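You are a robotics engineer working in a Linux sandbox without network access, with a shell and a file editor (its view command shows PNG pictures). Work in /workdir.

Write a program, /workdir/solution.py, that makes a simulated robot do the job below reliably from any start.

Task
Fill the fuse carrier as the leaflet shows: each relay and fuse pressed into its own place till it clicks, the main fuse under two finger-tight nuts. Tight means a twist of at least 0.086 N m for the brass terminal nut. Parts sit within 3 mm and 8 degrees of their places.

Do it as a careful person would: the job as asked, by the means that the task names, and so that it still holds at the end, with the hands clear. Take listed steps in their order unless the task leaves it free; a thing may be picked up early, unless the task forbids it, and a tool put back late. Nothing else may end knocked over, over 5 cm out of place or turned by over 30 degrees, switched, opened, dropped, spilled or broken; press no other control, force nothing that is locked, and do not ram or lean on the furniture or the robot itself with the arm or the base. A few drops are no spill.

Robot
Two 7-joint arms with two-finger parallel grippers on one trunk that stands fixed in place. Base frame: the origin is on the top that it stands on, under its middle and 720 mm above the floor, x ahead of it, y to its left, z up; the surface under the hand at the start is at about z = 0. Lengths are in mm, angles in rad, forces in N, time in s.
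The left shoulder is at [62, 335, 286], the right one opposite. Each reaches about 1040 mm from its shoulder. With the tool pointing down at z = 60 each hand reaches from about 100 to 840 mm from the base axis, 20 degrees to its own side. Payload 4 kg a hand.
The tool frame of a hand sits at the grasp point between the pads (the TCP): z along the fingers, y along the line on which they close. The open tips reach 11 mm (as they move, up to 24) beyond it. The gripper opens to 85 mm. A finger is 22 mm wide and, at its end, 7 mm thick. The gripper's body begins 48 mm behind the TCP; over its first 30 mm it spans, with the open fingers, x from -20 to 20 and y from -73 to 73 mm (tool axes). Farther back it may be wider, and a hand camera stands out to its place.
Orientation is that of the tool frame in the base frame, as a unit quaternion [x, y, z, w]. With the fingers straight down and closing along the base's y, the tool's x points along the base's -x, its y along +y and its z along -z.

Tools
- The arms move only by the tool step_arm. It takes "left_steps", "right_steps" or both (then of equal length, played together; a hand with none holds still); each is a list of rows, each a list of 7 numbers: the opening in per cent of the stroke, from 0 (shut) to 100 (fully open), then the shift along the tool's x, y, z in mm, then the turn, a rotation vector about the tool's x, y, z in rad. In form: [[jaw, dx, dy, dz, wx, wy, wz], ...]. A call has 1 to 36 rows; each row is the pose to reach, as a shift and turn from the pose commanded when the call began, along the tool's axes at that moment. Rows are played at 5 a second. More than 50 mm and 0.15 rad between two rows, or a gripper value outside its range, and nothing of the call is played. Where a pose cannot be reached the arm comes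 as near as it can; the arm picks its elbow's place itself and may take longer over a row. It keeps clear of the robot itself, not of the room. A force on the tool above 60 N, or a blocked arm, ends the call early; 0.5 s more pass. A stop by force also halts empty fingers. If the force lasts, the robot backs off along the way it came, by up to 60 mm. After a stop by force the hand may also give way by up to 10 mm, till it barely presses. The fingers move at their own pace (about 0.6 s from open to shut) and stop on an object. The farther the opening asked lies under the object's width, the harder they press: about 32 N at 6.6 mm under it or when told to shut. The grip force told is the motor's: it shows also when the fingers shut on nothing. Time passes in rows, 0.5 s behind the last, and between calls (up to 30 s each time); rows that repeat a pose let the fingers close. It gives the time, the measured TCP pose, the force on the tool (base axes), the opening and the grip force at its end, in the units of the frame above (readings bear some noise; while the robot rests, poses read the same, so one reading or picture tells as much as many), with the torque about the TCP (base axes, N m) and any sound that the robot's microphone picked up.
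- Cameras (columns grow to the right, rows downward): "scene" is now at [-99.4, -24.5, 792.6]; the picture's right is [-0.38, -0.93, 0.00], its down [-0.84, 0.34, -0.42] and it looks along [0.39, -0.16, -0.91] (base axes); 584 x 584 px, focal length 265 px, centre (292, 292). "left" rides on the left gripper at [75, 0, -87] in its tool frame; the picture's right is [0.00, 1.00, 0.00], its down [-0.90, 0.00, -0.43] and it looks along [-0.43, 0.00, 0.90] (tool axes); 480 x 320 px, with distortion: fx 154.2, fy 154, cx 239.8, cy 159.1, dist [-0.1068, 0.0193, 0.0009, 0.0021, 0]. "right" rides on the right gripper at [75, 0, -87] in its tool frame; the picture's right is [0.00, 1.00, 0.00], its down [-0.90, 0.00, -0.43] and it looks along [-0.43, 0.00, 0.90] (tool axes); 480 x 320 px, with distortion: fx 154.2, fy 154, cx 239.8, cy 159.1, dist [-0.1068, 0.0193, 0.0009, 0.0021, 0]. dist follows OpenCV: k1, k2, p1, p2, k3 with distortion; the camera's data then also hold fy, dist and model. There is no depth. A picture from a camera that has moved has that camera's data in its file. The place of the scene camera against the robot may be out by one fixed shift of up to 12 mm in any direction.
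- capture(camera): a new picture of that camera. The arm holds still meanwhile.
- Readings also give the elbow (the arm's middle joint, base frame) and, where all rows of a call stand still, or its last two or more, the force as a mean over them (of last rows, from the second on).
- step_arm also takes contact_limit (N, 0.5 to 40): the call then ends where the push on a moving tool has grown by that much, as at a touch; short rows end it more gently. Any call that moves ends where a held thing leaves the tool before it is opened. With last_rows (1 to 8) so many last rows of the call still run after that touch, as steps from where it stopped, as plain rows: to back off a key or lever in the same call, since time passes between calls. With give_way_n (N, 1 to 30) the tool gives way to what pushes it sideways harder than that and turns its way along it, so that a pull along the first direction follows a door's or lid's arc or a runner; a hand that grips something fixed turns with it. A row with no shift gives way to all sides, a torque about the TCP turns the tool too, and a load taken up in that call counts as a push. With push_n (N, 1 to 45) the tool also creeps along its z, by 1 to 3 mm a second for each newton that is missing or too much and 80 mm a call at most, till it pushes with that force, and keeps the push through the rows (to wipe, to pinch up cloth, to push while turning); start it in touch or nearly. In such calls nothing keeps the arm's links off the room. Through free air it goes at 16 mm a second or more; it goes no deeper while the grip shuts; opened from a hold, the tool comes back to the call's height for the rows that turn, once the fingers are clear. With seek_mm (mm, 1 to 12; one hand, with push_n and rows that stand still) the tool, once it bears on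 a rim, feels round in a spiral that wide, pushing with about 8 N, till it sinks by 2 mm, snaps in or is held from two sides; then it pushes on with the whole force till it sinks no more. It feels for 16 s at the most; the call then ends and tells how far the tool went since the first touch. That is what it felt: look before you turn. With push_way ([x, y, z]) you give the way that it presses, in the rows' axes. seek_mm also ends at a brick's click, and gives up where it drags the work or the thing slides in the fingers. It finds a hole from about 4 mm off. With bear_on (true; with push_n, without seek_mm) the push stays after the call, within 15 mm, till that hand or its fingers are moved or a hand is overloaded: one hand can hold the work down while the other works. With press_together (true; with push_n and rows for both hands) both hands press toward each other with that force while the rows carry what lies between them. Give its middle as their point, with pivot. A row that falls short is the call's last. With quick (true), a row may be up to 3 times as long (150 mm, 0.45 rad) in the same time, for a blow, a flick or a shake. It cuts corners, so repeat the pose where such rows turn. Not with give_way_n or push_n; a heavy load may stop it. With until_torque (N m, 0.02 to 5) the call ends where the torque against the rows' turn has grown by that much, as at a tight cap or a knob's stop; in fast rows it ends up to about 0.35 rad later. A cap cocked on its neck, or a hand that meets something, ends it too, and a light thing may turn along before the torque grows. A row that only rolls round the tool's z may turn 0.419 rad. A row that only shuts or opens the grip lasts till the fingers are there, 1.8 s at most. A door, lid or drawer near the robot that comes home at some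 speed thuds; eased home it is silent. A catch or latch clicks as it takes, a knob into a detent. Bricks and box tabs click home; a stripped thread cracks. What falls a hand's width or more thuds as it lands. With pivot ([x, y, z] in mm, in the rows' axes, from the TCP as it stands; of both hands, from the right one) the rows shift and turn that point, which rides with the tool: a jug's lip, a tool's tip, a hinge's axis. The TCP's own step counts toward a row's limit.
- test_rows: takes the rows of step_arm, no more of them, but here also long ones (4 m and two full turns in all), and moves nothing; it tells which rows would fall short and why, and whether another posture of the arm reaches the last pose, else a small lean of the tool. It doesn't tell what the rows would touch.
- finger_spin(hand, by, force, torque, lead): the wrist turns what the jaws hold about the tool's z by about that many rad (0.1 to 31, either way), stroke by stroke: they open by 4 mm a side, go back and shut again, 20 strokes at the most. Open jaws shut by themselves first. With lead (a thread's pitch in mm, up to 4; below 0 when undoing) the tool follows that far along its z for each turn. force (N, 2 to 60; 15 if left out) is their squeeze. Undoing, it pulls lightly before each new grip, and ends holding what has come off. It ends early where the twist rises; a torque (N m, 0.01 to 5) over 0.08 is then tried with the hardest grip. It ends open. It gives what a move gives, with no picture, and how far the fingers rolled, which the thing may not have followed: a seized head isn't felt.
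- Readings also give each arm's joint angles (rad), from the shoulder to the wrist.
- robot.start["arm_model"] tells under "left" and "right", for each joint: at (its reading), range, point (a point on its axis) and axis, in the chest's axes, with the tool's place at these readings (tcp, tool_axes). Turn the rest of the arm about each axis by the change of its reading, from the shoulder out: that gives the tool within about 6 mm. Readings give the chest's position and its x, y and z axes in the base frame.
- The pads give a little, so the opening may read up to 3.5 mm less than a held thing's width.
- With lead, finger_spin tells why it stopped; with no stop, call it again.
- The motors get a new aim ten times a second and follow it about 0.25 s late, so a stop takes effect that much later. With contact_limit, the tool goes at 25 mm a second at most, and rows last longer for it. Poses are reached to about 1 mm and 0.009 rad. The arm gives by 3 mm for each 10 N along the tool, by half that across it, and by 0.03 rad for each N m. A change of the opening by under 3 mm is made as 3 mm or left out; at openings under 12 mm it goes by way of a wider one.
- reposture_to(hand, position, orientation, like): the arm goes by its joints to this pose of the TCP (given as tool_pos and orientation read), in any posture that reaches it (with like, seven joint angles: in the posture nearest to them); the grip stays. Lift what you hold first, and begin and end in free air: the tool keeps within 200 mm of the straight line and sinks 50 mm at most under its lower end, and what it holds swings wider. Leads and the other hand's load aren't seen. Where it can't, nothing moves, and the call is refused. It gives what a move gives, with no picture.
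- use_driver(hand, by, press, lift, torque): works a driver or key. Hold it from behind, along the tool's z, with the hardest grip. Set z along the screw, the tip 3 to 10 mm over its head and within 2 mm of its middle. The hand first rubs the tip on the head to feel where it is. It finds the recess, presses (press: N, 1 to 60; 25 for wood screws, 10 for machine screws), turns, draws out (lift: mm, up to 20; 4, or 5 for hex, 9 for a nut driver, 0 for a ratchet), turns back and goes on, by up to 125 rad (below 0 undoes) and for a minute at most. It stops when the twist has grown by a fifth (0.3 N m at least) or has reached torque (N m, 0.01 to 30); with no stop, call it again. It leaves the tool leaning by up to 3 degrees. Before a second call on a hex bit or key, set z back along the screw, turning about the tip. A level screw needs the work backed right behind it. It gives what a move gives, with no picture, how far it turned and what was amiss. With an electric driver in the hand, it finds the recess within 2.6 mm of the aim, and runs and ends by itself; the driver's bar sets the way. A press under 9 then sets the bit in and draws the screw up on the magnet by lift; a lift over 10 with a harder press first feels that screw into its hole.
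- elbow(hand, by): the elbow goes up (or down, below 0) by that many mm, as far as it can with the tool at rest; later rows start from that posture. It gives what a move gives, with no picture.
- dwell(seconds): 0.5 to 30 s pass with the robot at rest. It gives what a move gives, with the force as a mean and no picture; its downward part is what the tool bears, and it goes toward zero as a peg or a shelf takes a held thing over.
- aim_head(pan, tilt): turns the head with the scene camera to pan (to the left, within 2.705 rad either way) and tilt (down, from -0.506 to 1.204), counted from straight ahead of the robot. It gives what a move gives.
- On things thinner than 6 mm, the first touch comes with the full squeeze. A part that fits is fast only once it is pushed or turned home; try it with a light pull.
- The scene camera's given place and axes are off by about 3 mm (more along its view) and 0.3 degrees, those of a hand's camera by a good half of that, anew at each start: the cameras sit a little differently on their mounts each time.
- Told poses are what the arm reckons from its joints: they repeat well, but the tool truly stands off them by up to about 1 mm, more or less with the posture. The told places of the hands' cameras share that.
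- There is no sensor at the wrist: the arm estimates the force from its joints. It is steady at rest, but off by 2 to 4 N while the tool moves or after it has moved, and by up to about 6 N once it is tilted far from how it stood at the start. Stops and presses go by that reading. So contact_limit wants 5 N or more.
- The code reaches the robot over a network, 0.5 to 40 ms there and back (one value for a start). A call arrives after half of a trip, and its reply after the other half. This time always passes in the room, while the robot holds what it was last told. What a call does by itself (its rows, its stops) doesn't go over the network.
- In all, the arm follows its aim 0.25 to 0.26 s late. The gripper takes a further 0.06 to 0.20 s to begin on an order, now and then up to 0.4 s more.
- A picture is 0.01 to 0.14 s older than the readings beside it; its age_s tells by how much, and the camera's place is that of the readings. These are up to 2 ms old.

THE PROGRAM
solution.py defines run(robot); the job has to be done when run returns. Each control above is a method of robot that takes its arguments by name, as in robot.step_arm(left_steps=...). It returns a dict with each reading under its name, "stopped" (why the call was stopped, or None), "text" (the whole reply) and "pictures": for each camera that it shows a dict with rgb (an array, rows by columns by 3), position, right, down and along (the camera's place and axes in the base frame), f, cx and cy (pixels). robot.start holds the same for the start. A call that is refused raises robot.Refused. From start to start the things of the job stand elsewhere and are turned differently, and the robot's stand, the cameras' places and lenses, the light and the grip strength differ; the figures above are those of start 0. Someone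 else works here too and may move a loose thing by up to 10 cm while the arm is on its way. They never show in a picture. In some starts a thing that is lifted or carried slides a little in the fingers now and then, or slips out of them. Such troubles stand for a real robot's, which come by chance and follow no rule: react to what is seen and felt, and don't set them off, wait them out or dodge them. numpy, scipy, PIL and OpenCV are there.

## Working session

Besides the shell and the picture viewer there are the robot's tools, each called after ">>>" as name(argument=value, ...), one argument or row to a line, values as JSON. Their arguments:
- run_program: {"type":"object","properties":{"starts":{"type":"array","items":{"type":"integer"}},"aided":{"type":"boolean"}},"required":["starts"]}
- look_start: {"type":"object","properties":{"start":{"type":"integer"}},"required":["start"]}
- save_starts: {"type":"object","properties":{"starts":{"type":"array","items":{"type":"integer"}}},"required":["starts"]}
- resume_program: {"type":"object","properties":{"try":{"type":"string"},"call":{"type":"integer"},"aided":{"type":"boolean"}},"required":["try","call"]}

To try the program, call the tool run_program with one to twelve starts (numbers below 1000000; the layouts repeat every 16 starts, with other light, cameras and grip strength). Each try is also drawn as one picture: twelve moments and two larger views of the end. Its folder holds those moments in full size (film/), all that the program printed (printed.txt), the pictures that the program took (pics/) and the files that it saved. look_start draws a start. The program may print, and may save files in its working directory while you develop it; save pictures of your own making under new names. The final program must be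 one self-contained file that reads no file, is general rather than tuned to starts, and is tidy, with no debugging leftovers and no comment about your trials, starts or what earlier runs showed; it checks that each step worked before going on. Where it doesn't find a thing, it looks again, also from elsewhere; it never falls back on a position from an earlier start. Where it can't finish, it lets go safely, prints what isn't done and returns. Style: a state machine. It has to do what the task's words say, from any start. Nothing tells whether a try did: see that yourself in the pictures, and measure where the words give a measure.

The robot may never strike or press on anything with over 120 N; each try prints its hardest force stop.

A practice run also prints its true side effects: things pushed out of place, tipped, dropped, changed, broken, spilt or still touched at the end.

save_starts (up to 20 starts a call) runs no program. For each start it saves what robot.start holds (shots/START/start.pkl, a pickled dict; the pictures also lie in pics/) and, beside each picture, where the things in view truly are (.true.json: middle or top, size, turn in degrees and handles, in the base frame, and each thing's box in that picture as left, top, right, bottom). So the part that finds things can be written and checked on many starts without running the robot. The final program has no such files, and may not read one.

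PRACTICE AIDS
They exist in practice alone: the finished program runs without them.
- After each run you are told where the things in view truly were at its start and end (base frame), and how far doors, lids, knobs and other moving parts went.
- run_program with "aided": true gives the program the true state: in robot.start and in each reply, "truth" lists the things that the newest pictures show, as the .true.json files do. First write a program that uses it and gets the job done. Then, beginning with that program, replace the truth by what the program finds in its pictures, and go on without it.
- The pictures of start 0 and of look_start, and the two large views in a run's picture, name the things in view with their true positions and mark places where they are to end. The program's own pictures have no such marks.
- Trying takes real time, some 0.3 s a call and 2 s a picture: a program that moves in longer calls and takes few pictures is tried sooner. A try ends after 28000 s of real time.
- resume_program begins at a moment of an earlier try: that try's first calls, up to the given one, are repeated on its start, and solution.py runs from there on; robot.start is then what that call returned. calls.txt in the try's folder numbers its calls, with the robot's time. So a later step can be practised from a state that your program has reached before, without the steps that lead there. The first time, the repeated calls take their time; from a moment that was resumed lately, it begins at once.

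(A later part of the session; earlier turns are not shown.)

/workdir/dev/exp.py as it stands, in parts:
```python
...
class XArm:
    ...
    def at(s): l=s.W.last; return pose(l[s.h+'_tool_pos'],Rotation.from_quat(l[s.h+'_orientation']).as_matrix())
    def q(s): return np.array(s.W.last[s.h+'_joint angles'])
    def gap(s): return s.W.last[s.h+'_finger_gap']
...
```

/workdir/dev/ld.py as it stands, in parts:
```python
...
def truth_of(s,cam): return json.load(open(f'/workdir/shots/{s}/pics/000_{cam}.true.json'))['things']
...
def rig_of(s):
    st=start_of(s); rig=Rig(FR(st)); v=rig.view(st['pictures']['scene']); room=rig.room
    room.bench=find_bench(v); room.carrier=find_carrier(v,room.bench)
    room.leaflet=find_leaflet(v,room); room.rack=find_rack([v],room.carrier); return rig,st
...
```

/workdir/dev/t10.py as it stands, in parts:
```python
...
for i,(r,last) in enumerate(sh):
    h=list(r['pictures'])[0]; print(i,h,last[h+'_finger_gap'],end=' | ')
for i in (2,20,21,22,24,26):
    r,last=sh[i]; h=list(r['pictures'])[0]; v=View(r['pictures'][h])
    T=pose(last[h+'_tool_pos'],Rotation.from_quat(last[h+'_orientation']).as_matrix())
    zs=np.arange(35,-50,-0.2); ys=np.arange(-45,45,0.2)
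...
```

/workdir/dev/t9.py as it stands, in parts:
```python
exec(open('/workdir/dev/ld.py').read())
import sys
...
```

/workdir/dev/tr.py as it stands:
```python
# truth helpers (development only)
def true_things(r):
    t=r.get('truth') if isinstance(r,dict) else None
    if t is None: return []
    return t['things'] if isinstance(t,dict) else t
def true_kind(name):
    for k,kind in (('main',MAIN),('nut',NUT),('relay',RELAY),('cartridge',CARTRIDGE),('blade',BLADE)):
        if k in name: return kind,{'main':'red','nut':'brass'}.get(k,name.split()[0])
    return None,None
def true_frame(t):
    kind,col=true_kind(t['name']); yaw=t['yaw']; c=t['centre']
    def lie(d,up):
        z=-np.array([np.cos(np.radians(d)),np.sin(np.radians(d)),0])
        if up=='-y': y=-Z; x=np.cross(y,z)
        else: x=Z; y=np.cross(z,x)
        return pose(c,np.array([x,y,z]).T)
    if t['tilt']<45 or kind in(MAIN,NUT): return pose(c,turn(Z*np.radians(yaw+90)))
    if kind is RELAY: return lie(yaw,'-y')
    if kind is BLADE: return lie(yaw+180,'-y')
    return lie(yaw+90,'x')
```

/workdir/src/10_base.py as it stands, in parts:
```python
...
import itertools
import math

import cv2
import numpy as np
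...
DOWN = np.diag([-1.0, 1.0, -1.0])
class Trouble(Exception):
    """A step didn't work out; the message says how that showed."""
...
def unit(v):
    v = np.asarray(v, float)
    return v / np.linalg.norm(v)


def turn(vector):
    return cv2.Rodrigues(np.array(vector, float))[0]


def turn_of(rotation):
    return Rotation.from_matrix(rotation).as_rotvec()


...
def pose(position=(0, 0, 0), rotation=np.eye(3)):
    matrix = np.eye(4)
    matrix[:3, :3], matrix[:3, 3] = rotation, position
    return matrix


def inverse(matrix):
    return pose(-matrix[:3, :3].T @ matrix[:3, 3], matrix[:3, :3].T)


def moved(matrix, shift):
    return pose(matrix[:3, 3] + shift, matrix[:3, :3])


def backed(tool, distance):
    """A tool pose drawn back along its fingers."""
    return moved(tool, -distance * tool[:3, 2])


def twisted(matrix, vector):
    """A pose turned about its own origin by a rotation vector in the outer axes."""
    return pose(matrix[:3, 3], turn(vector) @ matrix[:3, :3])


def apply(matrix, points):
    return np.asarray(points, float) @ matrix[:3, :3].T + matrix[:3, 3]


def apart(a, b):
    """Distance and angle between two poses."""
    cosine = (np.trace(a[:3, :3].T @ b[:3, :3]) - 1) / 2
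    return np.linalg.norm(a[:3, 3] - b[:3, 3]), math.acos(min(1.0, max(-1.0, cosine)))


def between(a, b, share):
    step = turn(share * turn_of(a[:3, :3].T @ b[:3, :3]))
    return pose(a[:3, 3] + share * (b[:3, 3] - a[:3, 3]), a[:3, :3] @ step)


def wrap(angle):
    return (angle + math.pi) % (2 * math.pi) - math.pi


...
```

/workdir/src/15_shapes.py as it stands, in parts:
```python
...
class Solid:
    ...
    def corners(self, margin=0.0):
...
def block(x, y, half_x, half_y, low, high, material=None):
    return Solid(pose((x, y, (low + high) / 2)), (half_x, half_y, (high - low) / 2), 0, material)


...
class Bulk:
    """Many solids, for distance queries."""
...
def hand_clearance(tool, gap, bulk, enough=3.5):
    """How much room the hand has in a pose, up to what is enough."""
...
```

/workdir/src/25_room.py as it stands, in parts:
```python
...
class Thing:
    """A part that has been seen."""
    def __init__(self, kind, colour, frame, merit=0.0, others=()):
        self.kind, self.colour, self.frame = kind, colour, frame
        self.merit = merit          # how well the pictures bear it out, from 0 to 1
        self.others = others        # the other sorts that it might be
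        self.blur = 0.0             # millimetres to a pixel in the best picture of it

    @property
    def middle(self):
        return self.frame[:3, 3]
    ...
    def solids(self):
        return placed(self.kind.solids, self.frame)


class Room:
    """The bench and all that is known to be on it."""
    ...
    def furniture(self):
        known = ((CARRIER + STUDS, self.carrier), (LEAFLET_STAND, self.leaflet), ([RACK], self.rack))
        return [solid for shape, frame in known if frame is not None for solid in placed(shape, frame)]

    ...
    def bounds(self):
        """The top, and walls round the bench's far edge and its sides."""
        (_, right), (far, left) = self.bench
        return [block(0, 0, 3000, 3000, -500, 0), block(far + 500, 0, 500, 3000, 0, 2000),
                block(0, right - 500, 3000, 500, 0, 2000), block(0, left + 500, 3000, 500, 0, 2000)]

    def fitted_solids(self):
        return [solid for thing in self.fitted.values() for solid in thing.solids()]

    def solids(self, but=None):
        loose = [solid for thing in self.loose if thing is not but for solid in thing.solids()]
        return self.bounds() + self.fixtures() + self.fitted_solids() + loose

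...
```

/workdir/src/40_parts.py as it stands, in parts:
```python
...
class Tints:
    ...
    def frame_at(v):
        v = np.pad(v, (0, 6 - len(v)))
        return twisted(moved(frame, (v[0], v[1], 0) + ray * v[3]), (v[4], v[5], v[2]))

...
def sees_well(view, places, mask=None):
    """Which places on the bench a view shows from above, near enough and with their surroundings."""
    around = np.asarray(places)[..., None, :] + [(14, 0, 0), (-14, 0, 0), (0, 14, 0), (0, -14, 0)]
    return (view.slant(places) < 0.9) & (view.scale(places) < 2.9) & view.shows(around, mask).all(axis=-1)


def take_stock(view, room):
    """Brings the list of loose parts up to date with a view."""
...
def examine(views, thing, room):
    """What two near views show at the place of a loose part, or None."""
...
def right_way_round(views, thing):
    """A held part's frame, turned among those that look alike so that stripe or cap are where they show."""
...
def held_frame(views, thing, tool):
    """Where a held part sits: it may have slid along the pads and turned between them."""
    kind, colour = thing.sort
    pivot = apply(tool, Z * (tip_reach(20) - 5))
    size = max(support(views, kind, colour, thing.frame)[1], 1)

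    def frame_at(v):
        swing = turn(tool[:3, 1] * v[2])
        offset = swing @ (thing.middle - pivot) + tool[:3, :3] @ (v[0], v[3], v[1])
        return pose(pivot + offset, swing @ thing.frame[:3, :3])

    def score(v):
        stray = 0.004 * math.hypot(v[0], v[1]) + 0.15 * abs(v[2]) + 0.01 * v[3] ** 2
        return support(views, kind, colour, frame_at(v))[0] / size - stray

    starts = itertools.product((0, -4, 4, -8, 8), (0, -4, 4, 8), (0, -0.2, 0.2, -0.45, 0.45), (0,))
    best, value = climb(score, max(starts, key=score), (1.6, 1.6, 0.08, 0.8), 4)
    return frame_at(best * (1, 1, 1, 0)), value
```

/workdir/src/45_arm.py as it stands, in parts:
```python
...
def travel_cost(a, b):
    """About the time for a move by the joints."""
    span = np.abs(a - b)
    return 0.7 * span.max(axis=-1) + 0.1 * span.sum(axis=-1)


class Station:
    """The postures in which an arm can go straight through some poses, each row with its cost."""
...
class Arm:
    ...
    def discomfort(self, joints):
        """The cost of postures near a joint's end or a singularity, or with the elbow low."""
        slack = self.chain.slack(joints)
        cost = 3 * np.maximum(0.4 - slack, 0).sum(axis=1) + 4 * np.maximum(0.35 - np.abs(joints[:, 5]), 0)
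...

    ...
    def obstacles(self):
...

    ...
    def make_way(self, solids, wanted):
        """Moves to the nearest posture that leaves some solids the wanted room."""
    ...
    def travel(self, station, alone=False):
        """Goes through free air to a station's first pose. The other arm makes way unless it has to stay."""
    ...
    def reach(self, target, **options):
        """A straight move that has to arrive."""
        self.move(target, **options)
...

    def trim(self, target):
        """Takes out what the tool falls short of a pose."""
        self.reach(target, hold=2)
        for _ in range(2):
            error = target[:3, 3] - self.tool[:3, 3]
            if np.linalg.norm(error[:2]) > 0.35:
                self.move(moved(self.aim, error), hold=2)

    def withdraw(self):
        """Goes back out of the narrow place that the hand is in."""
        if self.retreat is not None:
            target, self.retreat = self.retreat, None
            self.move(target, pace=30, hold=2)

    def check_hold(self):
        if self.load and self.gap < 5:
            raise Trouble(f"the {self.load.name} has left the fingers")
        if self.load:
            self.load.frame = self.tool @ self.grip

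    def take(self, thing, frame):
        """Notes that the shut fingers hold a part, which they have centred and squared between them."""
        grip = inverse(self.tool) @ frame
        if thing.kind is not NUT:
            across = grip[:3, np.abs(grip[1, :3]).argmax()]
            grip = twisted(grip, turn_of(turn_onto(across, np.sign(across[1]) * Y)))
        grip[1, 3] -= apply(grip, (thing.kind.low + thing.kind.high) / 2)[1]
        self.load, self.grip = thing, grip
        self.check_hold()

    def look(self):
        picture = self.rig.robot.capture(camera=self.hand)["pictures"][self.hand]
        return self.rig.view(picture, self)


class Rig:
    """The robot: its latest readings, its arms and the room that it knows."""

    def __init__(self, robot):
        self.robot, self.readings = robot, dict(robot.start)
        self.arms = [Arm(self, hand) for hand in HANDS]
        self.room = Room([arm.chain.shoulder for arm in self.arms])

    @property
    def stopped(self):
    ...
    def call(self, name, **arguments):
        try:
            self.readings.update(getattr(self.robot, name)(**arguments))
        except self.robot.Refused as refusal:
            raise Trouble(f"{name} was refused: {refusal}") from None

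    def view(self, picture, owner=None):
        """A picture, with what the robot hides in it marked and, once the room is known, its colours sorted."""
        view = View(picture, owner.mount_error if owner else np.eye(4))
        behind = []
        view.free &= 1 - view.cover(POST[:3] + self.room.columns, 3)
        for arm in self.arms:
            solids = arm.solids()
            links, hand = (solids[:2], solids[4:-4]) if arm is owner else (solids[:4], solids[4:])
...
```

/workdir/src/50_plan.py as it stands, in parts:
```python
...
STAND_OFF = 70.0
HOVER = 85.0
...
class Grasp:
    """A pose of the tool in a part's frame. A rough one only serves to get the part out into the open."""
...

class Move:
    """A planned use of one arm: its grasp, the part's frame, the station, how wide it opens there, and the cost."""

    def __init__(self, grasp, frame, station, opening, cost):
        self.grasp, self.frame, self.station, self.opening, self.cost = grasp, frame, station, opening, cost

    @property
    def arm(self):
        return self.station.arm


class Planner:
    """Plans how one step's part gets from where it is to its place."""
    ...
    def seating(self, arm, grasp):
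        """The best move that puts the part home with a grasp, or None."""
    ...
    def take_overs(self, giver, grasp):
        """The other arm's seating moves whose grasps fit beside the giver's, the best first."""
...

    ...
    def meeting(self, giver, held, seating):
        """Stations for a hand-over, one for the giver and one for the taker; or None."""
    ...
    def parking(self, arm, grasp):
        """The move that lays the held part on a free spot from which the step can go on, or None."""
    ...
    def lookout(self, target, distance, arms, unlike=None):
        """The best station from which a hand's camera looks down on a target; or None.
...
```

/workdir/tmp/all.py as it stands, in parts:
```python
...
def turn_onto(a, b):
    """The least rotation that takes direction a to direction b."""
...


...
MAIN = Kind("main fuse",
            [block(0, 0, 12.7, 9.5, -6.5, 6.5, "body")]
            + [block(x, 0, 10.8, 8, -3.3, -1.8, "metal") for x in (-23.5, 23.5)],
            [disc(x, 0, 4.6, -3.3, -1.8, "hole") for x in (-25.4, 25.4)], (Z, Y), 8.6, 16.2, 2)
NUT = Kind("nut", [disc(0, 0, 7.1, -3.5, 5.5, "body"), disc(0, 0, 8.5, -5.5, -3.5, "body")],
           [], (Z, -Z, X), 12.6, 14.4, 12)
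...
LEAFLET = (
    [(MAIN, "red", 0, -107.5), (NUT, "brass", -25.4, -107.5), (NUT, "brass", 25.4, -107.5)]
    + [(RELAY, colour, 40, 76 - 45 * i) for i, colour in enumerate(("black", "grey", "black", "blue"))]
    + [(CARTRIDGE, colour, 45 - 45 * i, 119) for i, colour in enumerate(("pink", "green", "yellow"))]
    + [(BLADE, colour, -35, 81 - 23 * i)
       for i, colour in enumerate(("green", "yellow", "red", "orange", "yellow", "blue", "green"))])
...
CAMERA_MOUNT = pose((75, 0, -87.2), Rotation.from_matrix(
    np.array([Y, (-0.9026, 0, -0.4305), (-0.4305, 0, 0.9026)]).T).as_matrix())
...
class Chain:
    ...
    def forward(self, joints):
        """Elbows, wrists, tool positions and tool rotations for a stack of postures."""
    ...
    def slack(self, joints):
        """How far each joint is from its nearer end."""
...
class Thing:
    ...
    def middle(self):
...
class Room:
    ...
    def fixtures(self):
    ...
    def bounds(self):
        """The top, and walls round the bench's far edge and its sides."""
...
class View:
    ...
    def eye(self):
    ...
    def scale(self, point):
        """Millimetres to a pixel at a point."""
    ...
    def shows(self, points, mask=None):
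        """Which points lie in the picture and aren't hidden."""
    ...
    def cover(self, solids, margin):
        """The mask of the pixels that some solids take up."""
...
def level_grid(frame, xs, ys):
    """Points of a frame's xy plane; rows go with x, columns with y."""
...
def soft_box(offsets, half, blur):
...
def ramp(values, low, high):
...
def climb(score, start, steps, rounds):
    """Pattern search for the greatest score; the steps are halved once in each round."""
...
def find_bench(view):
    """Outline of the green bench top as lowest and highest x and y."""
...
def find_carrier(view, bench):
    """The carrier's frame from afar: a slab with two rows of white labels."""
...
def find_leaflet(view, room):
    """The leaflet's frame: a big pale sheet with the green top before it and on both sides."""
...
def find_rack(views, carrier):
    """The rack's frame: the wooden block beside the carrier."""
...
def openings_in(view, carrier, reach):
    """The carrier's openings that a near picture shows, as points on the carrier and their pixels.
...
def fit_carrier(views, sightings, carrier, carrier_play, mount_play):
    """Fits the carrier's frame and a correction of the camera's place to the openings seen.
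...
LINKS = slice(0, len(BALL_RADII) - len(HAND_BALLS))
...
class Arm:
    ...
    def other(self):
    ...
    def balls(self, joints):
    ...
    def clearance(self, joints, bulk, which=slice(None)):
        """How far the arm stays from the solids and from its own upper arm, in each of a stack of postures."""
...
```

```bash
cd /workdir; cat > src/55_search.py <<'E'
# ---------------------------------------------------------------- searching the bench

class Search:
    """How likely each place on the bench still is to hold a part that hasn't been seen."""

    def __init__(self, room):
        self.room = room
        self.places = level_grid(pose(Z * 5), np.arange(*room.bench[:, 0], 20), np.arange(*room.bench[:, 1], 20))
        x, y, _ = np.moveaxis(apply(inverse(room.leaflet), self.places), -1, 0)
        self.open = ((x < -10) | (np.abs(y) > 240)) & (Bulk(POST + room.columns).distance(self.places) > 10)
        x, y, _ = np.moveaxis(self.places - room.carrier[:3, 3], -1, 0)
        self.usual = (soft_box(x, 290, 30) * soft_box(y, 470, 30) + 0.02) * self.open
        self.doubt = self.usual.copy()

    def around(self, point, spread):
        return np.exp(-0.5 * ((self.places - point)[..., :2] ** 2).sum(axis=-1) / spread ** 2)

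    def note(self, view):
        """Takes in what a view shows."""
        take_stock(view, self.room)
        raised = Bulk(self.room.furniture()).distance(self.places) < 4
        seen = sees_well(view, self.places) & (raised | view.shows(self.places, view.bare))
        self.doubt *= np.where(seen, 0.05 + 0.35 * ramp(view.scale(self.places), 1.6, 2.9), 1)

    def miss(self, point):
        """Notes that a part has gone from a place."""
        self.doubt += self.open * (self.around(point, 60) + 0.2 * self.around(point, 160)) + 0.01 * self.usual

    def target(self):
        """The place to look at next, and from how far."""
        weight = cv2.GaussianBlur(self.doubt, (0, 0), 3.5) * self.open
        place = self.places[np.unravel_index(weight.argmax(), weight.shape)]
        self.doubt *= 1 - 0.6 * self.around(place, 70)
        return place + 20 * Z, 190 + 90 * float(ramp(weight.max(), 0.1, 0.4))


E
cat > src/60_job.py <<'E'
# ---------------------------------------------------------------- the job

MOST_TROUBLES = 12          # in one step
MOST_STATES = 130
PRESS_FORCE = 32.0
THREAD_PITCH = 1.25
NUT_TORQUE = 0.16           # N m; tight begins at 0.086
NUT_RUN = 29.0              # how far a nut turns before the fingers come near the main fuse's body


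class Job:
    """The state machine. Each state is a method that returns the next state, or None at the end."""

    def __init__(self, robot):
        self.rig = Rig(robot)
        self.room, self.arms = self.rig.room, self.rig.arms
        self.search = self.planner = None
        self.to_do = list(range(len(LEAFLET)))
        self.step = None
        self.thing = None           # the part that the step works on
        self.grasp = None           # how it is held
        self.move = None            # the planned move that puts it home
        self.meeting = None
        self.troubles = self.states = 0
        self.checks = 0

    def run(self):
        state = self.survey
        while state:
            self.states += 1
            try:
                state = state()
                if self.states > MOST_STATES and state not in (None, self.give_up, self.next_step, self.finish):
                    state = self.give_up
            except Trouble as trouble:
                print(f"{self.title(self.step)}: {trouble}")
                self.troubles += 1
                state = self.recover

    @staticmethod
    def title(step):
        if step is None:
            return "looking round"
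        kind, colour, x, y = LEAFLET[step]
        return f"{colour} {kind.name} for ({x:.0f}, {y:.0f})"

    @property
    def holder(self):
        return next((arm for arm in self.arms if arm.load), None)

    # ------------------------------------------------ getting to know the room

    def survey(self):
        """Finds the bench, the carrier, the leaflet and the rack with the head's camera."""
        room, rig = self.room, self.rig
        if self.troubles:
            rig.call("aim_head", pan=0.35 * (self.troubles % 3 - 1), tilt=1.1)
            for arm in self.arms:
                arm.make_way([block(250, 0, 250, 100 + 40 * self.troubles, 0, 900)], 30)
        view = rig.view((rig.robot.capture(camera="scene") if self.troubles else rig.robot.start)["pictures"]["scene"])
        room.bench = find_bench(view)
        room.carrier = None if room.bench is None else find_carrier(view, room.bench)
        room.leaflet = None if room.carrier is None else find_leaflet(view, room)
        if room.leaflet is None:
            raise Trouble("the carrier and its leaflet don't show")
        room.rack = find_rack([view], room.carrier)
        return self.calibrate

    def calibrate(self):
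        """Each hand looks at the carrier from three sides; that fixes the carrier and the cameras' mounts."""
        room, pictures, fits = self.room, [], []
        for arm in self.arms:
            arm.mount_error = np.eye(4)
            posture, views = overhead_posture(arm, room), []
            for roll in np.array([2.1, 0, -2.1]) * math.copysign(1, arm.joints[6]):
                arm.travel(Station(arm, None, np.append(posture[:6], roll)[None, None], np.zeros(1)))
                arm.move(opening=FULL_GAP, hold=2)
                pictures.append((arm, arm.picture(), dict(self.rig.readings)))
                views.append(self.rig.view(pictures[-1][1]))
            sightings = [openings_in(view, room.carrier, 30) for view in views]
            if sorted(len(points) for points, _ in sightings)[1] < 8:
                raise Trouble(f"the {arm.hand} camera doesn't make out the carrier's sockets")
            carrier, arm.mount_error = fit_carrier(views, sightings, room.carrier, (20, 20, 0.7, 0.002, 0.002, 0.1),
                                                   (2, 2, 2, 0.005, 0.005, 0.005))
            fits.append(carrier)
        carrier = between(*fits, 0.5)
        carrier = pose((*carrier[:2, 3], CARRIER_HEIGHT), turn(Z * turn_of(carrier[:3, :3])[2]))
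        shift = carrier[:3, 3] - room.carrier[:3, 3]
        room.bench, room.carrier, room.leaflet = room.bench + shift[:2], carrier, moved(room.leaflet, shift)
        rack = find_rack([self.rig.view_as_at(*picture) for picture in pictures], carrier)
        room.rack = rack if rack is not None or room.rack is None else moved(room.rack, shift)
        self.search = Search(room)
        for picture in pictures:
            self.search.note(self.rig.view_as_at(*picture))
        return self.next_step

    # ------------------------------------------------ finding and taking up a part

    def next_step(self):
        self.troubles = self.states = 0
        if not self.to_do:
            self.step = None
            return self.check_all
        self.step = self.to_do.pop(0)
        self.planner = Planner(self.rig, self.step)
        return self.find

    def find(self):
        """Chooses a loose part of the step's sort, or else looks at one more stretch of the bench."""
        sort = LEAFLET[self.step][:2]
        things = ([thing for thing in self.room.loose if thing.sort == sort]
                  or [thing for thing in self.room.loose if sort in thing.others and not thing.examined])
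        if things:
            self.thing = max(things, key=lambda thing: thing.merit - 0.2 * thing.failures)
            return self.inspect
        station = self.planner.lookout(*self.search.target(), self.arms)
        if station:
            station.arm.travel(station)
            self.search.note(station.arm.look())
        return self.find

    def inspect(self):
        """Looks at the chosen part from close by, from two sides."""
        thing = self.thing
        move = self.planner.pick(thing) if thing.kind is self.planner.kind and not thing.failures else None
        station = move.station if move else self.planner.lookout(thing.middle, 170, self.arms)
        thing.failures += 1
        if not station:
            self.room.loose.remove(thing)
            raise Trouble("no hand gets near enough to look")
        station.arm.travel(station)
        views = station.arm.look_twice()
        self.thing = examine(views, thing, self.room)
        self.room.loose.remove(thing)
        if self.thing:
            self.thing.examined, self.thing.failures = True, thing.failures - 1
            self.room.loose.append(self.thing)
        else:
            self.search.miss(thing.middle)
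        self.search.note(views[0])
        return self.pick if self.thing in self.room.loose and self.thing.sort == LEAFLET[self.step][:2] else self.find

    def pick(self):
        """Takes the part up from above."""
        thing = self.thing
        move = self.planner.pick(thing)
        thing.failures += 1
        if not move:
            raise Trouble("there is no room to take it")
        arm, tool = move.arm, move.station.poses[-1]
        self.planner.failed.append((arm, tool))
        arm.travel(move.station)
        arm.close_on(tool, move.opening, move.grasp)
        self.planner.failed.pop()
        self.room.loose.remove(thing)
        self.grasp = move.grasp
        arm.take(thing, thing.frame)
        arm.withdraw()
        return self.carry

    # ------------------------------------------------ bringing it to its place

    def carry(self):
        """Decides whether the hand can put the part home, hands it over, or lays it down to take it anew."""
        arm = self.holder
        grasp = self.grasp = Grasp(inverse(arm.grip), self.grasp.width, rough=self.grasp.rough, margin=0.05)
        self.move = self.planner.seating(arm, grasp)
        if self.move:
            return self.line_up
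        for self.move in itertools.islice(self.planner.take_overs(arm, grasp), 0, 12, 4):
            self.meeting = self.planner.meeting(arm, grasp, self.move)
            if self.meeting:
                return self.hand_over
        return self.park

    def measure_grip(self, views):
        """Brings the held part's place in the fingers up to date; the holder's own view comes first."""
        arm = self.holder
        self.thing.frame = held_frame(views, self.thing, arm.tool)
        arm.take(self.thing, right_way_round(views, self.thing) if len(views) > 1 else self.thing.frame)

    def hand_over(self):
        """The other hand takes the part by its top."""
        giver, (giving, taking), thing = self.holder, self.meeting, self.thing
        taker = giver.other
        giver.travel(giving)
        taker.move(opening=self.move.grasp.width + 14)
        taker.travel(taking, alone=True)
        self.measure_grip([giver.look(), taker.look()])
        held = Grasp(inverse(giver.grip), self.grasp.width, margin=0.05)
        for move in self.planner.take_overs(giver, held):
            distance, angle = apart(thing.frame @ move.grasp.tool, taking.poses[-1])
            if distance < 20 and angle < 0.4:
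                break
        else:
            return self.carry
        taker.close_on(thing.frame @ move.grasp.tool, move.grasp.width + 14, move.grasp)
        taker.retreat, giver.load, self.grasp = None, None, move.grasp
        giver.retreat = backed(giver.aim, STAND_OFF)
        giver.move(opening=held.width + 11, hold=2)
        taker.take(thing, thing.frame)
        giver.withdraw()
        self.measure_grip([taker.look(), giver.look()])
        return self.carry

    def park(self):
        """Lays the part on a free spot."""
        move = self.planner.parking(self.holder, self.grasp)
        if not move:
            raise Trouble("there is no spot to lay it down")
        self.lay_down(move)
        return self.inspect

    def lay_down(self, move):
        arm = move.arm
        arm.travel(move.station)
        arm.retreat = arm.aim
        arm.move(moved(move.station.poses[-1], -Z), pace=6, contact_limit=6)
        self.thing.failures = 0
        self.room.loose.append(self.thing)
        arm.let_go(move.opening)

    def line_up(self):
        """Over the place, measures the part in the fingers and the carrier, and comes down to just over the rim."""
        arm, move = self.holder, self.move
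        arm.travel(move.station)
        arm.move(hold=2)
        view = arm.look()
        self.measure_grip([view])
        view.free &= 1 - view.cover(self.room.fitted_solids() + self.thing.solids(), 1)
        carrier = fit_carrier([view], [openings_in(view, self.room.carrier, 0)], self.room.carrier,
                              (1.2, 1.2, 0.3, 0, 0, 0.006), np.zeros(6))[0]
        goal = moved(move.frame @ inverse(arm.grip), (apply(carrier @ inverse(self.room.carrier), move.frame[:3, 3])
                                                      - move.frame[:3, 3]) * (1, 1, 0))
        distance, angle = apart(goal, move.station.poses[-1])
        if distance > 5 or angle > 0.08:
            return self.carry
        self.move.station.poses[-1] = goal
        arm.retreat = arm.aim
        arm.trim(moved(goal, Z * (self.thing.kind.entry + 4)))
        return {MAIN: self.lay_on_studs, NUT: self.run_down}.get(self.thing.kind, self.press_home)

    # ------------------------------------------------ fitting it

    def height(self):
        """How far the held part still is over its seat."""
        return self.move.arm.tool[2, 3] - self.move.station.poses[-1][2, 3]

    def lower(self):
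        """Goes straight down till the part touches."""
        arm = self.move.arm
        arm.move(moved(arm.aim, -Z * (self.height() + 3)), pace=2, contact_limit=6)

    def press_home(self):
        """Pushes a relay or fuse into its socket till it clicks."""
        arm, clicks = self.move.arm, self.rig.clicks
        self.lower()
        if self.rig.clicks == clicks and self.height() < self.thing.kind.entry - 2.5:
            arm.push(PRESS_FORCE)
        if self.rig.clicks == clicks:
            arm.push(PRESS_FORCE, seek_mm=4)
        if self.rig.clicks == clicks:
            raise Trouble(f"no click, {self.height():.0f} mm over the seat")
        arm.let_go(self.move.opening)
        return self.done

    def lay_on_studs(self):
        """Lowers the main fuse over both studs."""
        self.lower()
        for _ in range(3):
            if self.height() > 2:
                self.move.arm.push(12, seek_mm=4)
                self.lower()
        if self.height() > 2:
            raise Trouble(f"it stays {self.height():.0f} mm over its seat")
        self.move.arm.let_go(self.move.opening)
        return self.done

    def run_down(self):
        """Sets a nut on its stud and spins it most of the way down."""
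        arm, rolled = self.move.arm, 0.0
        self.lower()
        if abs(self.height() - NUT.entry + 1.5) > 4:
            raise Trouble(f"the nut touches {self.height():.0f} mm over its seat")
        arm.load = None
        for _ in range(5):
            rolled += arm.spin(NUT_RUN - rolled, THREAD_PITCH, NUT_TORQUE)
            if self.rig.stopped or rolled > NUT_RUN - 1:
                break
        return self.tighten

    def tighten(self):
        """Tightens the nut by the part of it that stands over the main fuse's body."""
        arm = self.move.arm
        closing = min((sign * self.room.carrier[:3, 0] for sign in (1, -1)), key=arm.roll_after)
        arm.reach(moved(arm.aim, Z * 3), opening=24)
        over = twisted(arm.aim, Z * wrap(math.atan2(closing[1], closing[0]) - math.atan2(*arm.aim[1::-1, 1])))
        arm.reach(over)
        arm.retreat = moved(over, Z * HOVER)
        if not arm.move(moved(over, -Z * 10), pace=0.8, contact_limit=5):
            raise Trouble("the fingers don't feel the main fuse")
        level = moved(over, Z * (arm.tool[2, 3] - over[2, 3]))
        arm.trim(moved(level, Z * 1.0))
        for _ in range(3):
            arm.spin(12, 0.02, NUT_TORQUE)
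            if self.rig.stopped:
                break
        tight = "twist" in (self.rig.stopped or "")
        arm.move(moved(arm.aim, Z * (level[2, 3] + 4.8 - arm.aim[2, 3])), hold=2)
        arm.move(opening=0)
        down = 5 < arm.gap < 10
        arm.let_go(24)
        if not (tight and down):
            self.search.miss(level[:3, 3])
            raise Trouble("the nut isn't " + ("down" if tight else "tight"))
        return self.done

    def done(self):
        self.room.fitted[self.step] = Thing(*LEAFLET[self.step][:2], self.room.place(self.step))
        return self.next_step

    # ------------------------------------------------ when things go wrong, and the end

    def recover(self):
        """Gets the hands into free air and takes the step up again where it stands."""
        if self.troubles > MOST_TROUBLES + 4:
            return self.report
        for arm in self.arms:
            if arm.load and arm.gap < 5:
                arm.load = None
                self.search.miss(arm.tool[:3, 3])
            arm.withdraw()
        if self.troubles > MOST_TROUBLES:
            return self.give_up
        if self.step is None:
            return self.check_all if self.search else self.survey
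        return self.carry if self.holder else self.find

    def give_up(self):
        """Lays down what is held and leaves the step undone."""
        move = self.holder and self.planner.parking(self.holder, self.grasp)
        if move:
            self.lay_down(move)
        return self.finish if self.step is None or self.holder else self.next_step

    def check_all(self):
        return self.finish

    def finish(self):
        """Takes the hands clear of the work."""
        for arm in self.arms:
            arm.make_way(self.room.furniture(), 150)
        return self.report

    def report(self):
        missing = [self.title(step) for step in range(len(LEAFLET)) if step not in self.room.fitted]
        print("Not done: " + "; ".join(missing) if missing else "The carrier is filled.")


def run(robot):
    Job(robot).run()
E
python3 - <<'E'
s=open('/workdir/src/45_arm.py').read()
a=s.index('    def trim(self'); b=s.index('    def check_hold')
s=s[:a]+'''    def trim(self, target):
        """Takes out what the tool falls short of a pose."""
        self.reach(target, hold=2)
        for _ in range(2):
            error = target[:3, 3] - self.tool[:3, 3]
            if np.linalg.norm(error) > 0.45:
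                self.move(moved(self.aim, error), hold=2)

    def push(self, force, **options):
        """Presses straight down."""
        self.move(hold=9, push_n=force, push_way=(-self.aim[2, :3]).tolist(), **options)

    def spin(self, angle, lead, torque):
        """Turns what lies between the fingers; tells how far they rolled."""
        self.rig.call("finger_spin", hand=self.hand, by=max(angle, 1), lead=lead, torque=torque)
        self.aim, self.opening = self.tool, self.gap
        rolled = re.search(r"fingers rolled: *([-\\d.]+)", self.rig.readings["text"])
        return float(rolled.group(1)) if rolled else 0.0

    def roll_after(self, closing):
        """How far from its middle the last joint would stand with the fingers closing along a direction."""
        axes = self.tool[:3, :3]
        return abs(self.joints[6] + self.chain.sign[6] * math.atan2(-closing @ axes[:, 0], closing @ axes[:, 1]))

    def close_on(self, tool, opening, grasp):
        """From a stand-off, goes to a grasp and shuts the fingers; they have to meet the part's width."""
        self.move(opening=opening)
        self.retreat = self.aim
        if self.move(tool, pace=6, contact_limit=8):
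            short = apart(self.tool, tool)[0]
            if short > 3:
                raise Trouble(f"the fingers touch something {short:.0f} mm short of the part")
            self.move(moved(self.aim, 0.8 * unit(self.retreat[:3, 3] - tool[:3, 3])))
        self.move(opening=0, hold=2)
        gap = self.gap
        if gap < 5 or abs(gap - grasp.width) > (12 if grasp.rough else 4.6 if grasp.width == NUT.high[0] * 2 else 2.5):
            self.move(opening=opening)
            raise Trouble(f"the fingers shut at {gap:.0f} mm, not at {grasp.width:.0f}")

    def let_go(self, opening):
        self.load = None
        self.move(opening=opening, hold=2)
        self.withdraw()

    def withdraw(self):
        """Goes back out of the narrow place that the hand is in."""
        if self.retreat is not None:
            target, self.retreat = self.retreat, None
            self.move(target, pace=25, hold=2)

'''+s[b:]
s=s.replace('''    def look(self):
        picture = self.rig.robot.capture(camera=self.hand)["pictures"][self.hand]
        return self.rig.view(picture, self)
''','''    def picture(self):
        return self.rig.robot.capture(camera=self.hand)["pictures"][self.hand]

    def look(self):
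        return self.rig.view(self.picture(), self)

    def look_twice(self):
        """Two views, with the hand turned about its fingers between them."""
        self.move(hold=2)
        views, bulk = [self.look()], self.obstacles()

        def room(roll):
            joints = self.joints + np.append(np.zeros(6), roll * self.chain.sign[6])
            turned = [self.aim @ pose(rotation=turn(Z * roll * share)) for share in (0.33, 0.67, 1)]
            return min(20 * self.chain.slack(joints)[6], *(hand_clearance(tool, self.gap, bulk, 8) for tool in turned))

        roll = max((0.7, -0.7, 0.4, -0.4), key=room)
        self.move(self.aim @ pose(rotation=turn(Z * roll)) if room(roll) > 2 else backed(self.aim, 40), hold=3)
        return views + [self.look()]
''')
s=s.replace('''        self.room = Room([arm.chain.shoulder for arm in self.arms])
''','''        self.room = Room([arm.chain.shoulder for arm in self.arms])
        self.clicks = 0
''')
s=s.replace('''            raise Trouble(f"{name} was refused: {refusal}") from None
''','''            raise Trouble(f"{name} was refused: {refusal}") from None
        self.clicks += bool(re.search(r"heard:.*(snap|click)", self.readings["text"]))

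    def view_as_at(self, owner, picture, readings):
        """The view of a picture that was taken at earlier readings."""
        now, self.readings = self.readings, readings
        view, self.readings = self.view(picture, owner), now
        return view
''')
open('/workdir/src/45_arm.py','w').write(s)
s=open('/workdir/src/10_base.py').read()
s=s.replace("import math\n","import math\nimport re\n")
open('/workdir/src/10_base.py','w').write(s)
s=open('/workdir/src/25_room.py').read()
s=s.replace('''        self.blur = 0.0             # millimetres to a pixel in the best picture of it
''','''        self.blur = 0.0             # millimetres to a pixel in the best picture of it
        self.examined = False       # it was seen from close by and from two sides
        self.failures = 0           # tries to take it that came to nothing
''')
s=s.replace('''        (_, right), (far, left) = self.bench
        return [block(0, 0, 3000, 3000, -500, 0), block(far + 500, 0, 500, 3000, 0, 2000),
                block(0, right - 500, 3000, 500, 0, 2000), block(0, left + 500, 3000, 500, 0, 2000)]
''','''        if self.leaflet is None:
            return [block(0, 0, 3000, 3000, -500, 0), block(1000, 0, 500, 3000, 0, 280)]
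        (_, right), (far, left) = self.bench
        return [block(0, 0, 3000, 3000, -500, 0), block(far + 500, 0, 500, 3000, 0, 2000),
                block(0, right - 500, 3000, 500, 0, 2000), block(0, left + 500, 3000, 500, 0, 2000)]
''')
open('/workdir/src/25_room.py','w').write(s)
s=open('/workdir/src/40_parts.py').read()
s=s.replace('''    best, value = climb(score, max(starts, key=score), (1.6, 1.6, 0.08, 0.8), 4)
    return frame_at(best * (1, 1, 1, 0)), value''','''    return frame_at(climb(score, max(starts, key=score), (1.6, 1.6, 0.08, 0.8), 4)[0] * (1, 1, 1, 0))''')
open('/workdir/src/40_parts.py','w').write(s)
s=open('/workdir/src/50_plan.py').read()
s=s.replace('''class Move:''','''def overhead_posture(arm, room):
    """A posture with the hand over the carrier's sockets, in which it can roll all the way round."""
    bulk, options = Bulk(room.solids()), []
    for x, y, z in itertools.product((0, 50), (20, -40, 80), (110, 150)):
        station = arm.station([pose(apply(room.carrier, (x, y, z)), DOWN)], bulk)
        if station:
            postures = station.postures[:, 0] * [1, 1, 1, 1, 1, 1, 0]
            costs = arm.discomfort(postures) + travel_cost(postures[:, :6], arm.joints[:6])
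            options.append((costs.min() + (x + abs(y - 20) + z) / 60, postures[costs.argmin()]))
    if not options:
        raise Trouble(f"the {arm.hand} hand doesn't reach over the carrier")
    return min(options, key=lambda option: option[0])[1]


class Move:''')
open('/workdir/src/50_plan.py','w').write(s)
E
tail -c 200 src/40_parts.py; for f in src/*.py; do tail -c 3 $f | xxd | head -1; done
```

```text
starts = itertools.product((0, -4, 4, -8, 8), (0, -4, 4, 8), (0, -0.2, 0.2, -0.45, 0.45), (0,))
    return frame_at(climb(score, max(starts, key=score), (1.6, 1.6, 0.08, 0.8), 4)[0] * (1, 1, 1, 0))

bash: xxd: command not found
bash: xxd: command not found
bash: xxd: command not found
bash: xxd: command not found
bash: xxd: command not found
bash: xxd: command not found
bash: xxd: command not found
bash: xxd: command not found
bash: xxd: command not found
bash: xxd: command not found
bash: xxd: command not found
```

```bash
cd /workdir; cat > dev/fake.py <<'E'
# kinematic stand-in for the robot: checks planning and state logic (vision replaced by truth)
exec(open('/workdir/dev/ld.py').read())
import sys,copy
S=int(sys.argv[1]); VERB='-v' in sys.argv; rng=np.random.default_rng(S)
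rig0,st0=rig_of(S%16); R0=rig0.room
def all_truth(s):
    out={}
    for cam in ('scene','left','right'):
        for t in truth_of(s,cam): out[(t['name'],tuple(t['centre']))]=t
    return list(out.values())
R0.carrier=pose((*R0.carrier[:2,3],42))
if S>=16:
    c=np.array([rng.uniform(175,285),rng.uniform(-270,135),42]); sh=c-R0.carrier[:3,3]
    R0.carrier=pose(c); R0.leaflet=pose((c[0]+rng.uniform(190,250),c[1]+rng.uniform(-50,250),0)); R0.bench=np.array([[-50,min(c[1]-620,-520)],[c[0]+460,max(c[1]+620,520)]])
R0.rack=moved(R0.carrier,(-18,-273,-24))
TRUE=[]
if S<16:
    for t in all_truth(S):
        k,c=true_kind(t['name'])
        if k: TRUE.append(Thing(k,c,true_frame(t)))
need=[(k,c) for k,c,_,_ in LEAFLET]
for t in TRUE: need.remove(t.sort)
def penetrates(t,others,m):
    pts=np.vstack([s.corners() for s in t.solids()]+[t.middle[None]])
    return Bulk(others).distance(pts).min()<m
for k,c in need:
    while True:
        up=k.rests[0]; f=pose((*(R0.carrier[:2,3]+rng.uniform((-200,-450),(200,450))),-(k.corners@up).min()),turn(Z*rng.uniform(0,7))@turn_onto(up,Z))
        t=Thing(k,c,f)
        if f[0,3]>85 and np.hypot(*f[:2,3])<640 and not penetrates(t,R0.fixtures(),6) and not penetrates(t,[s for x in TRUE for s in x.solids()],28) and not(apply(inverse(R0.leaflet),f[:3,3])[0]>-25 and abs(apply(inverse(R0.leaflet),f[:3,3])[1])<250): break
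    TRUE.append(t)
find_bench=lambda v:R0.bench; find_carrier=lambda v,b:R0.carrier; find_leaflet=lambda v,r:R0.leaflet; find_rack=lambda v,c:R0.rack
openings_in=lambda v,c,r:(np.zeros((20,3)),None); fit_carrier=lambda *a:(R0.carrier,np.eye(4))
Tints=lambda *a:None
def noisy(t,n):
    x=Thing(t.kind,t.colour,twisted(moved(t.frame,rng.normal(0,n,3)*(1,1,0.3)),Z*rng.normal(0,0.04*n)),0.9); x.true=t; return x
def take_stock(view,room):
    for t in TRUE:
        if not getattr(t,'held',None) and not getattr(t,'home',0) and sees_well(view,t.middle) and view.shows(t.middle+Z*3,view.bare|view.wood) and not any(getattr(x,'true',None) is t for x in room.loose):
            x=noisy(t,1.2); x.blur=view.scale(t.middle); room.loose.append(x)
def examine(views,thing,room):
    t=min(TRUE,key=lambda t:np.linalg.norm(t.middle-thing.middle))
    return noisy(t,0.4) if all(v.shows(t.middle) for v in views) else print('HIDDEN',t.name)
def held_frame(views,thing,tool): return moved(thing.true.frame,rng.normal(0,0.4,3))
right_way_round=lambda v,t:t.frame
class Fake:
    class Refused(Exception): pass
    def __init__(s):
        s.start=dict(st0); s.r=dict(st0); s.A={a.hand:a for a in rig0.arms}; s.cmd={h:a.tool for h,a in s.A.items()}; s.t=0; s.warned=set()
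        for h,a in s.A.items(): s.setq(h,a.joints)
        s.start=dict(s.r)
    def setq(s,h,q):
        _,_,p,r=s.A[h].chain.forward(q); T=pose(p[0],r[0])
        s.r.update({h+'_joint angles':list(q),h+'_tool_pos':list(p[0]),h+'_orientation':list(Rotation.from_matrix(r[0]).as_quat())}); rig0.readings=s.r
        for t in TRUE:
            if getattr(t,'held',None) and t.held[0][0]==h: t.frame=T@t.held[0][1]
    def audit(s,h,what):
        a=s.A[h]; free=[x for t in TRUE if not getattr(t,'held',None) and np.linalg.norm(t.middle-a.tool[:3,3])>(45 if what=='step' else 0) for x in t.solids()]
        B=Bulk(R0.bounds()+R0.fixtures()+free); O=Bulk(a.other.solids())
        for tag,v in (('hand-room',hand_clearance(a.tool,a.gap,B)+ (0.0 if what=='step' else -2)),('hand-other',hand_clearance(a.tool,a.gap,O)),('links',a.clearance(a.joints,Bulk(B.solids+O.solids),LINKS)[0]+3)):
            if v<=0 and (tag,JOB.step,what) not in s.warned: s.warned.add((tag,JOB.step,what)); print('  !! %s %s %s %.1f step %s at'%(h,what,tag,v,JOB.step),a.tool[:3,3])
    def out(s,stopped=None,text=''): s.r.update(stopped=stopped,text=text); return dict(s.r)
    def reposture_to(s,hand,position,orientation,like):
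        q0=np.array(s.r[hand+'_joint angles']); n=int(np.abs(q0-like).max()/0.08)+2; s.t+=np.abs(q0-like).max()/0.4+1
        for q in np.linspace(q0,like,n): s.setq(hand,q); s.audit(hand,'repo')
        s.cmd[hand]=s.A[hand].tool; return s.out()
    def goto(s,h,T):
        a=s.A[h]; q=a.joints; Q=a.chain.postures(T,q[0]+np.linspace(-.2,.2,21))
        if len(Q):
            d=np.linalg.norm(Q-q,axis=1)
            if d.min()<0.9: s.setq(h,Q[d.argmin()]); return True
        print('  !! unreachable',h,T[:3,3],JOB.step); return False
    def grip(s,h,gap):
        a=s.A[h]; T=a.tool
        for t in TRUE:
            t.held=getattr(t,'held',[]); mine=[x for x in t.held if x[0]==h]
            if mine:
                if gap>a.gap:
                    t.held=[(o,inverse(s.A[o].tool)@t.frame) for o,_ in t.held if o!=h]
                    if not t.held:
                        t.home=t.middle[2]>35
                        if not t.home:
                            up=max(np.vstack([np.eye(3),-np.eye(3)]),key=lambda u:t.frame[2,:3]@u); Rr=turn_onto(t.frame[:3,:3]@up,Z)@t.frame[:3,:3]
                            t.frame=pose((*t.middle[:2],-(t.kind.corners@up).min()),Rr)
                    break
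                return
            elif gap<5 and np.linalg.norm(t.middle-apply(T,Z*20))<35:
                if t.kind is NUT and getattr(t,'home',0): gap=8; break
                c=t.solids()[0].corners(); L=apply(inverse(T),c); gap=np.ptp(L[:,1])
                g=inverse(T)@t.frame; ax=np.abs(g[1,:3]).argmax()
                if t.kind is not NUT and abs(g[1,ax])>0.97: gap=(t.kind.high-t.kind.low)[ax]
                t.held=t.held+[(h,g)]; break
        s.r[h+'_finger_gap']=gap
    def step_arm(s,left_steps=None,right_steps=None,contact_limit=None,push_n=None,seek_mm=None,push_way=None):
        h='left' if left_steps else 'right'; rows=left_steps or right_steps; assert len(rows)<=36,len(rows); base=s.cmd[h]; s.t+=len(rows)*0.2+0.5
        held=next((t for t in TRUE if getattr(t,'held',None) and t.held[0][0]==h),None)
        if push_n:
            T=moved(base,Z*(42+held.kind.seat-held.middle[2])); s.goto(h,T); s.cmd[h]=T; s.t+=5
            err=apart(held.frame,R0.place(JOB.step))
            if err[0]>3: print('  !! seated off',err)
            return s.out('sank','heard: snap')
        for row in rows:
            T=base@pose(row[1:4],turn(row[4:])); s.grip(h,row[0]*0.85)
            if not s.goto(h,T): break
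            s.cmd[h]=T; s.audit(h,'step')
            if contact_limit and held and held.middle[2]<42+held.kind.seat+(0 if held.kind is MAIN else held.kind.entry-2) and held.middle[2]>35: return s.out('touch')
            if contact_limit==5 and T[2,3]<81.5: return s.out('touch')
        return s.out()
    def finger_spin(s,hand,by,lead,torque):
        s.grip(hand,23); s.t+=60; by=min(by,16); T=moved(s.cmd[hand],-Z*by/6.28*lead); s.goto(hand,T); s.cmd[hand]=T
        for t in TRUE:
            if t.kind is NUT and getattr(t,'home',0): t.frame[2,3]=55
        return s.out('twist' if lead<1 else None,'fingers rolled: %.2f'%by)
    def capture(s,camera):
        if camera=='scene': return st0
        C=s.A[camera].tool@CAMERA_MOUNT; p=dict(st0['pictures'][camera]); s.t+=2
        p.update(position=C[:3,3],right=C[:3,0],down=C[:3,1],along=C[:3,2]); return {'pictures':{camera:p}}
    def aim_head(s,pan,tilt): return s.out()
F=Fake(); JOB=Job(F); seq=[]; last=[0,time.process_time()]
def wrapstate(n):
    f=getattr(Job,n)
    def g(self):
        if n=='next_step':
            if VERB or any(x in seq for x in('park','recover','give_up')): print(' ',self.step,self.title(self.step),' '.join(seq),'sim %.0f cpu %.1f'%(F.t-last[0],time.process_time()-last[1]))
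            seq.clear(); last[:]=F.t,time.process_time()
        else: seq.append(n+('(%s)'%self.holder.hand[0] if n=='carry' else ''))
        return f(self)
    setattr(Job,n,g)
for n in 'survey calibrate next_step find inspect pick carry hand_over park line_up recover give_up finish'.split(): wrapstate(n)
print('layout',S,R0.carrier[:2,3]); JOB.run(); print('  sim %.0f cpu %.0f'%(F.t,time.process_time()))
E
export OMP_NUM_THREADS=1; timeout 550 python3 dev/fake.py 0 -v
```

```text
layout 0 [ 270. -169.]
looking round: the left arm can't make way
looking round: the left arm can't make way
looking round: the left arm can't make way
looking round: the left arm can't make way
looking round: the left arm can't make way
looking round: the left arm can't make way
looking round: the left arm can't make way
looking round: the left arm can't make way
looking round: the left arm can't make way
looking round: the left arm can't make way
looking round: the left arm can't make way
looking round: the left arm can't make way
looking round: the left arm can't make way
looking round: the left arm can't make way
looking round: the left arm can't make way
looking round: the left arm can't make way
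looking round: the left arm can't make way
Not done: red main fuse for (0, -108); brass nut for (-25, -108); brass nut for (25, -108); black relay for (40, 76); grey relay for (40, 31); black relay for (40, -14); blue relay for (40, -59); pink cartridge fuse for (45, 119); green cartridge fuse for (0, 119); yellow cartridge fuse for (-45, 119); green blade fuse for (-35, 81); yellow blade fuse for (-35, 58); red blade fuse for (-35, 35); orange blade fuse for (-35, 12); yellow blade fuse for (-35, -11); blue blade fuse for (-35, -34); green blade fuse for (-35, -57)
  sim 24 cpu 2
```

```bash
cd /workdir; export OMP_NUM_THREADS=1; cat > dev/dbg.py <<'E'
src_=open('/workdir/dev/fake.py').read().split("print('layout'")[0]
exec(src_)
mw=Arm.make_way
def make_way(self,solids,wanted):
    try: return mw(self,solids,wanted)
    except Trouble:
        bulk, avoid = self.obstacles(), Bulk(solids)
        print('joints',self.joints,self.tool[:3,3],'other',self.other.joints,self.other.tool[:3,3],self.clearance(self.joints,avoid),self.clearance(self.joints,bulk),wanted)
        b=self.balls(self.joints)[0]; print(bulk.distance(b)-BALL_RADII); print(avoid.distance(b)-BALL_RADII)
        print((np.linalg.norm(b[HAND,None]-b[None,:5],axis=-1)-BALL_RADII[HAND,None]-UPPER_BALLS[:,1]).min())
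        goals = self.joints + self.random.normal(0, 1, (500, 7)) * np.linspace(0.1, 0.9, 500)[:, None] * (1, 1, 1, 1, 0.6, 0.6, 0)
        print((self.chain.slack(goals)[:, :6] > 0.2).all(axis=1).sum(),(self.clearance(goals, avoid) > wanted).sum(),(self.clearance(goals, bulk) > 40).sum(), self.clearance(goals, bulk).max())
        raise SystemExit
Arm.make_way=make_way
JOB.run()
E
python3 dev/dbg.py 0
```

```text
joints [ 0.8  0.7 -0.6  1.4  0.4  1.1 -2.1] [ 270. -149.  152.] other [ 2.  -0.7  1.4  1.8  0.7  1.5  2.4] [ 404.9 -362.8  279.8] [-60.] [19.1] 90
[ 19.1 103.1 174.6 237.7 274.4 267.5 267.6 201.3 127.9 133.3 130.2 137.  121.7 171.9 143.2 121.5 131.  103.  103.   77.   77.   49. ]
[296.6 266.  235.1 206.4 187.8 119.4  45.5 -28.4 -52.  -48.  -50.  -42.  -60.  -13.4 -28.  -22.  -18.4 -16.3 -16.3  12.   12.   12.7]
303.54320259027173
451 170 0 39.280548095703125
```

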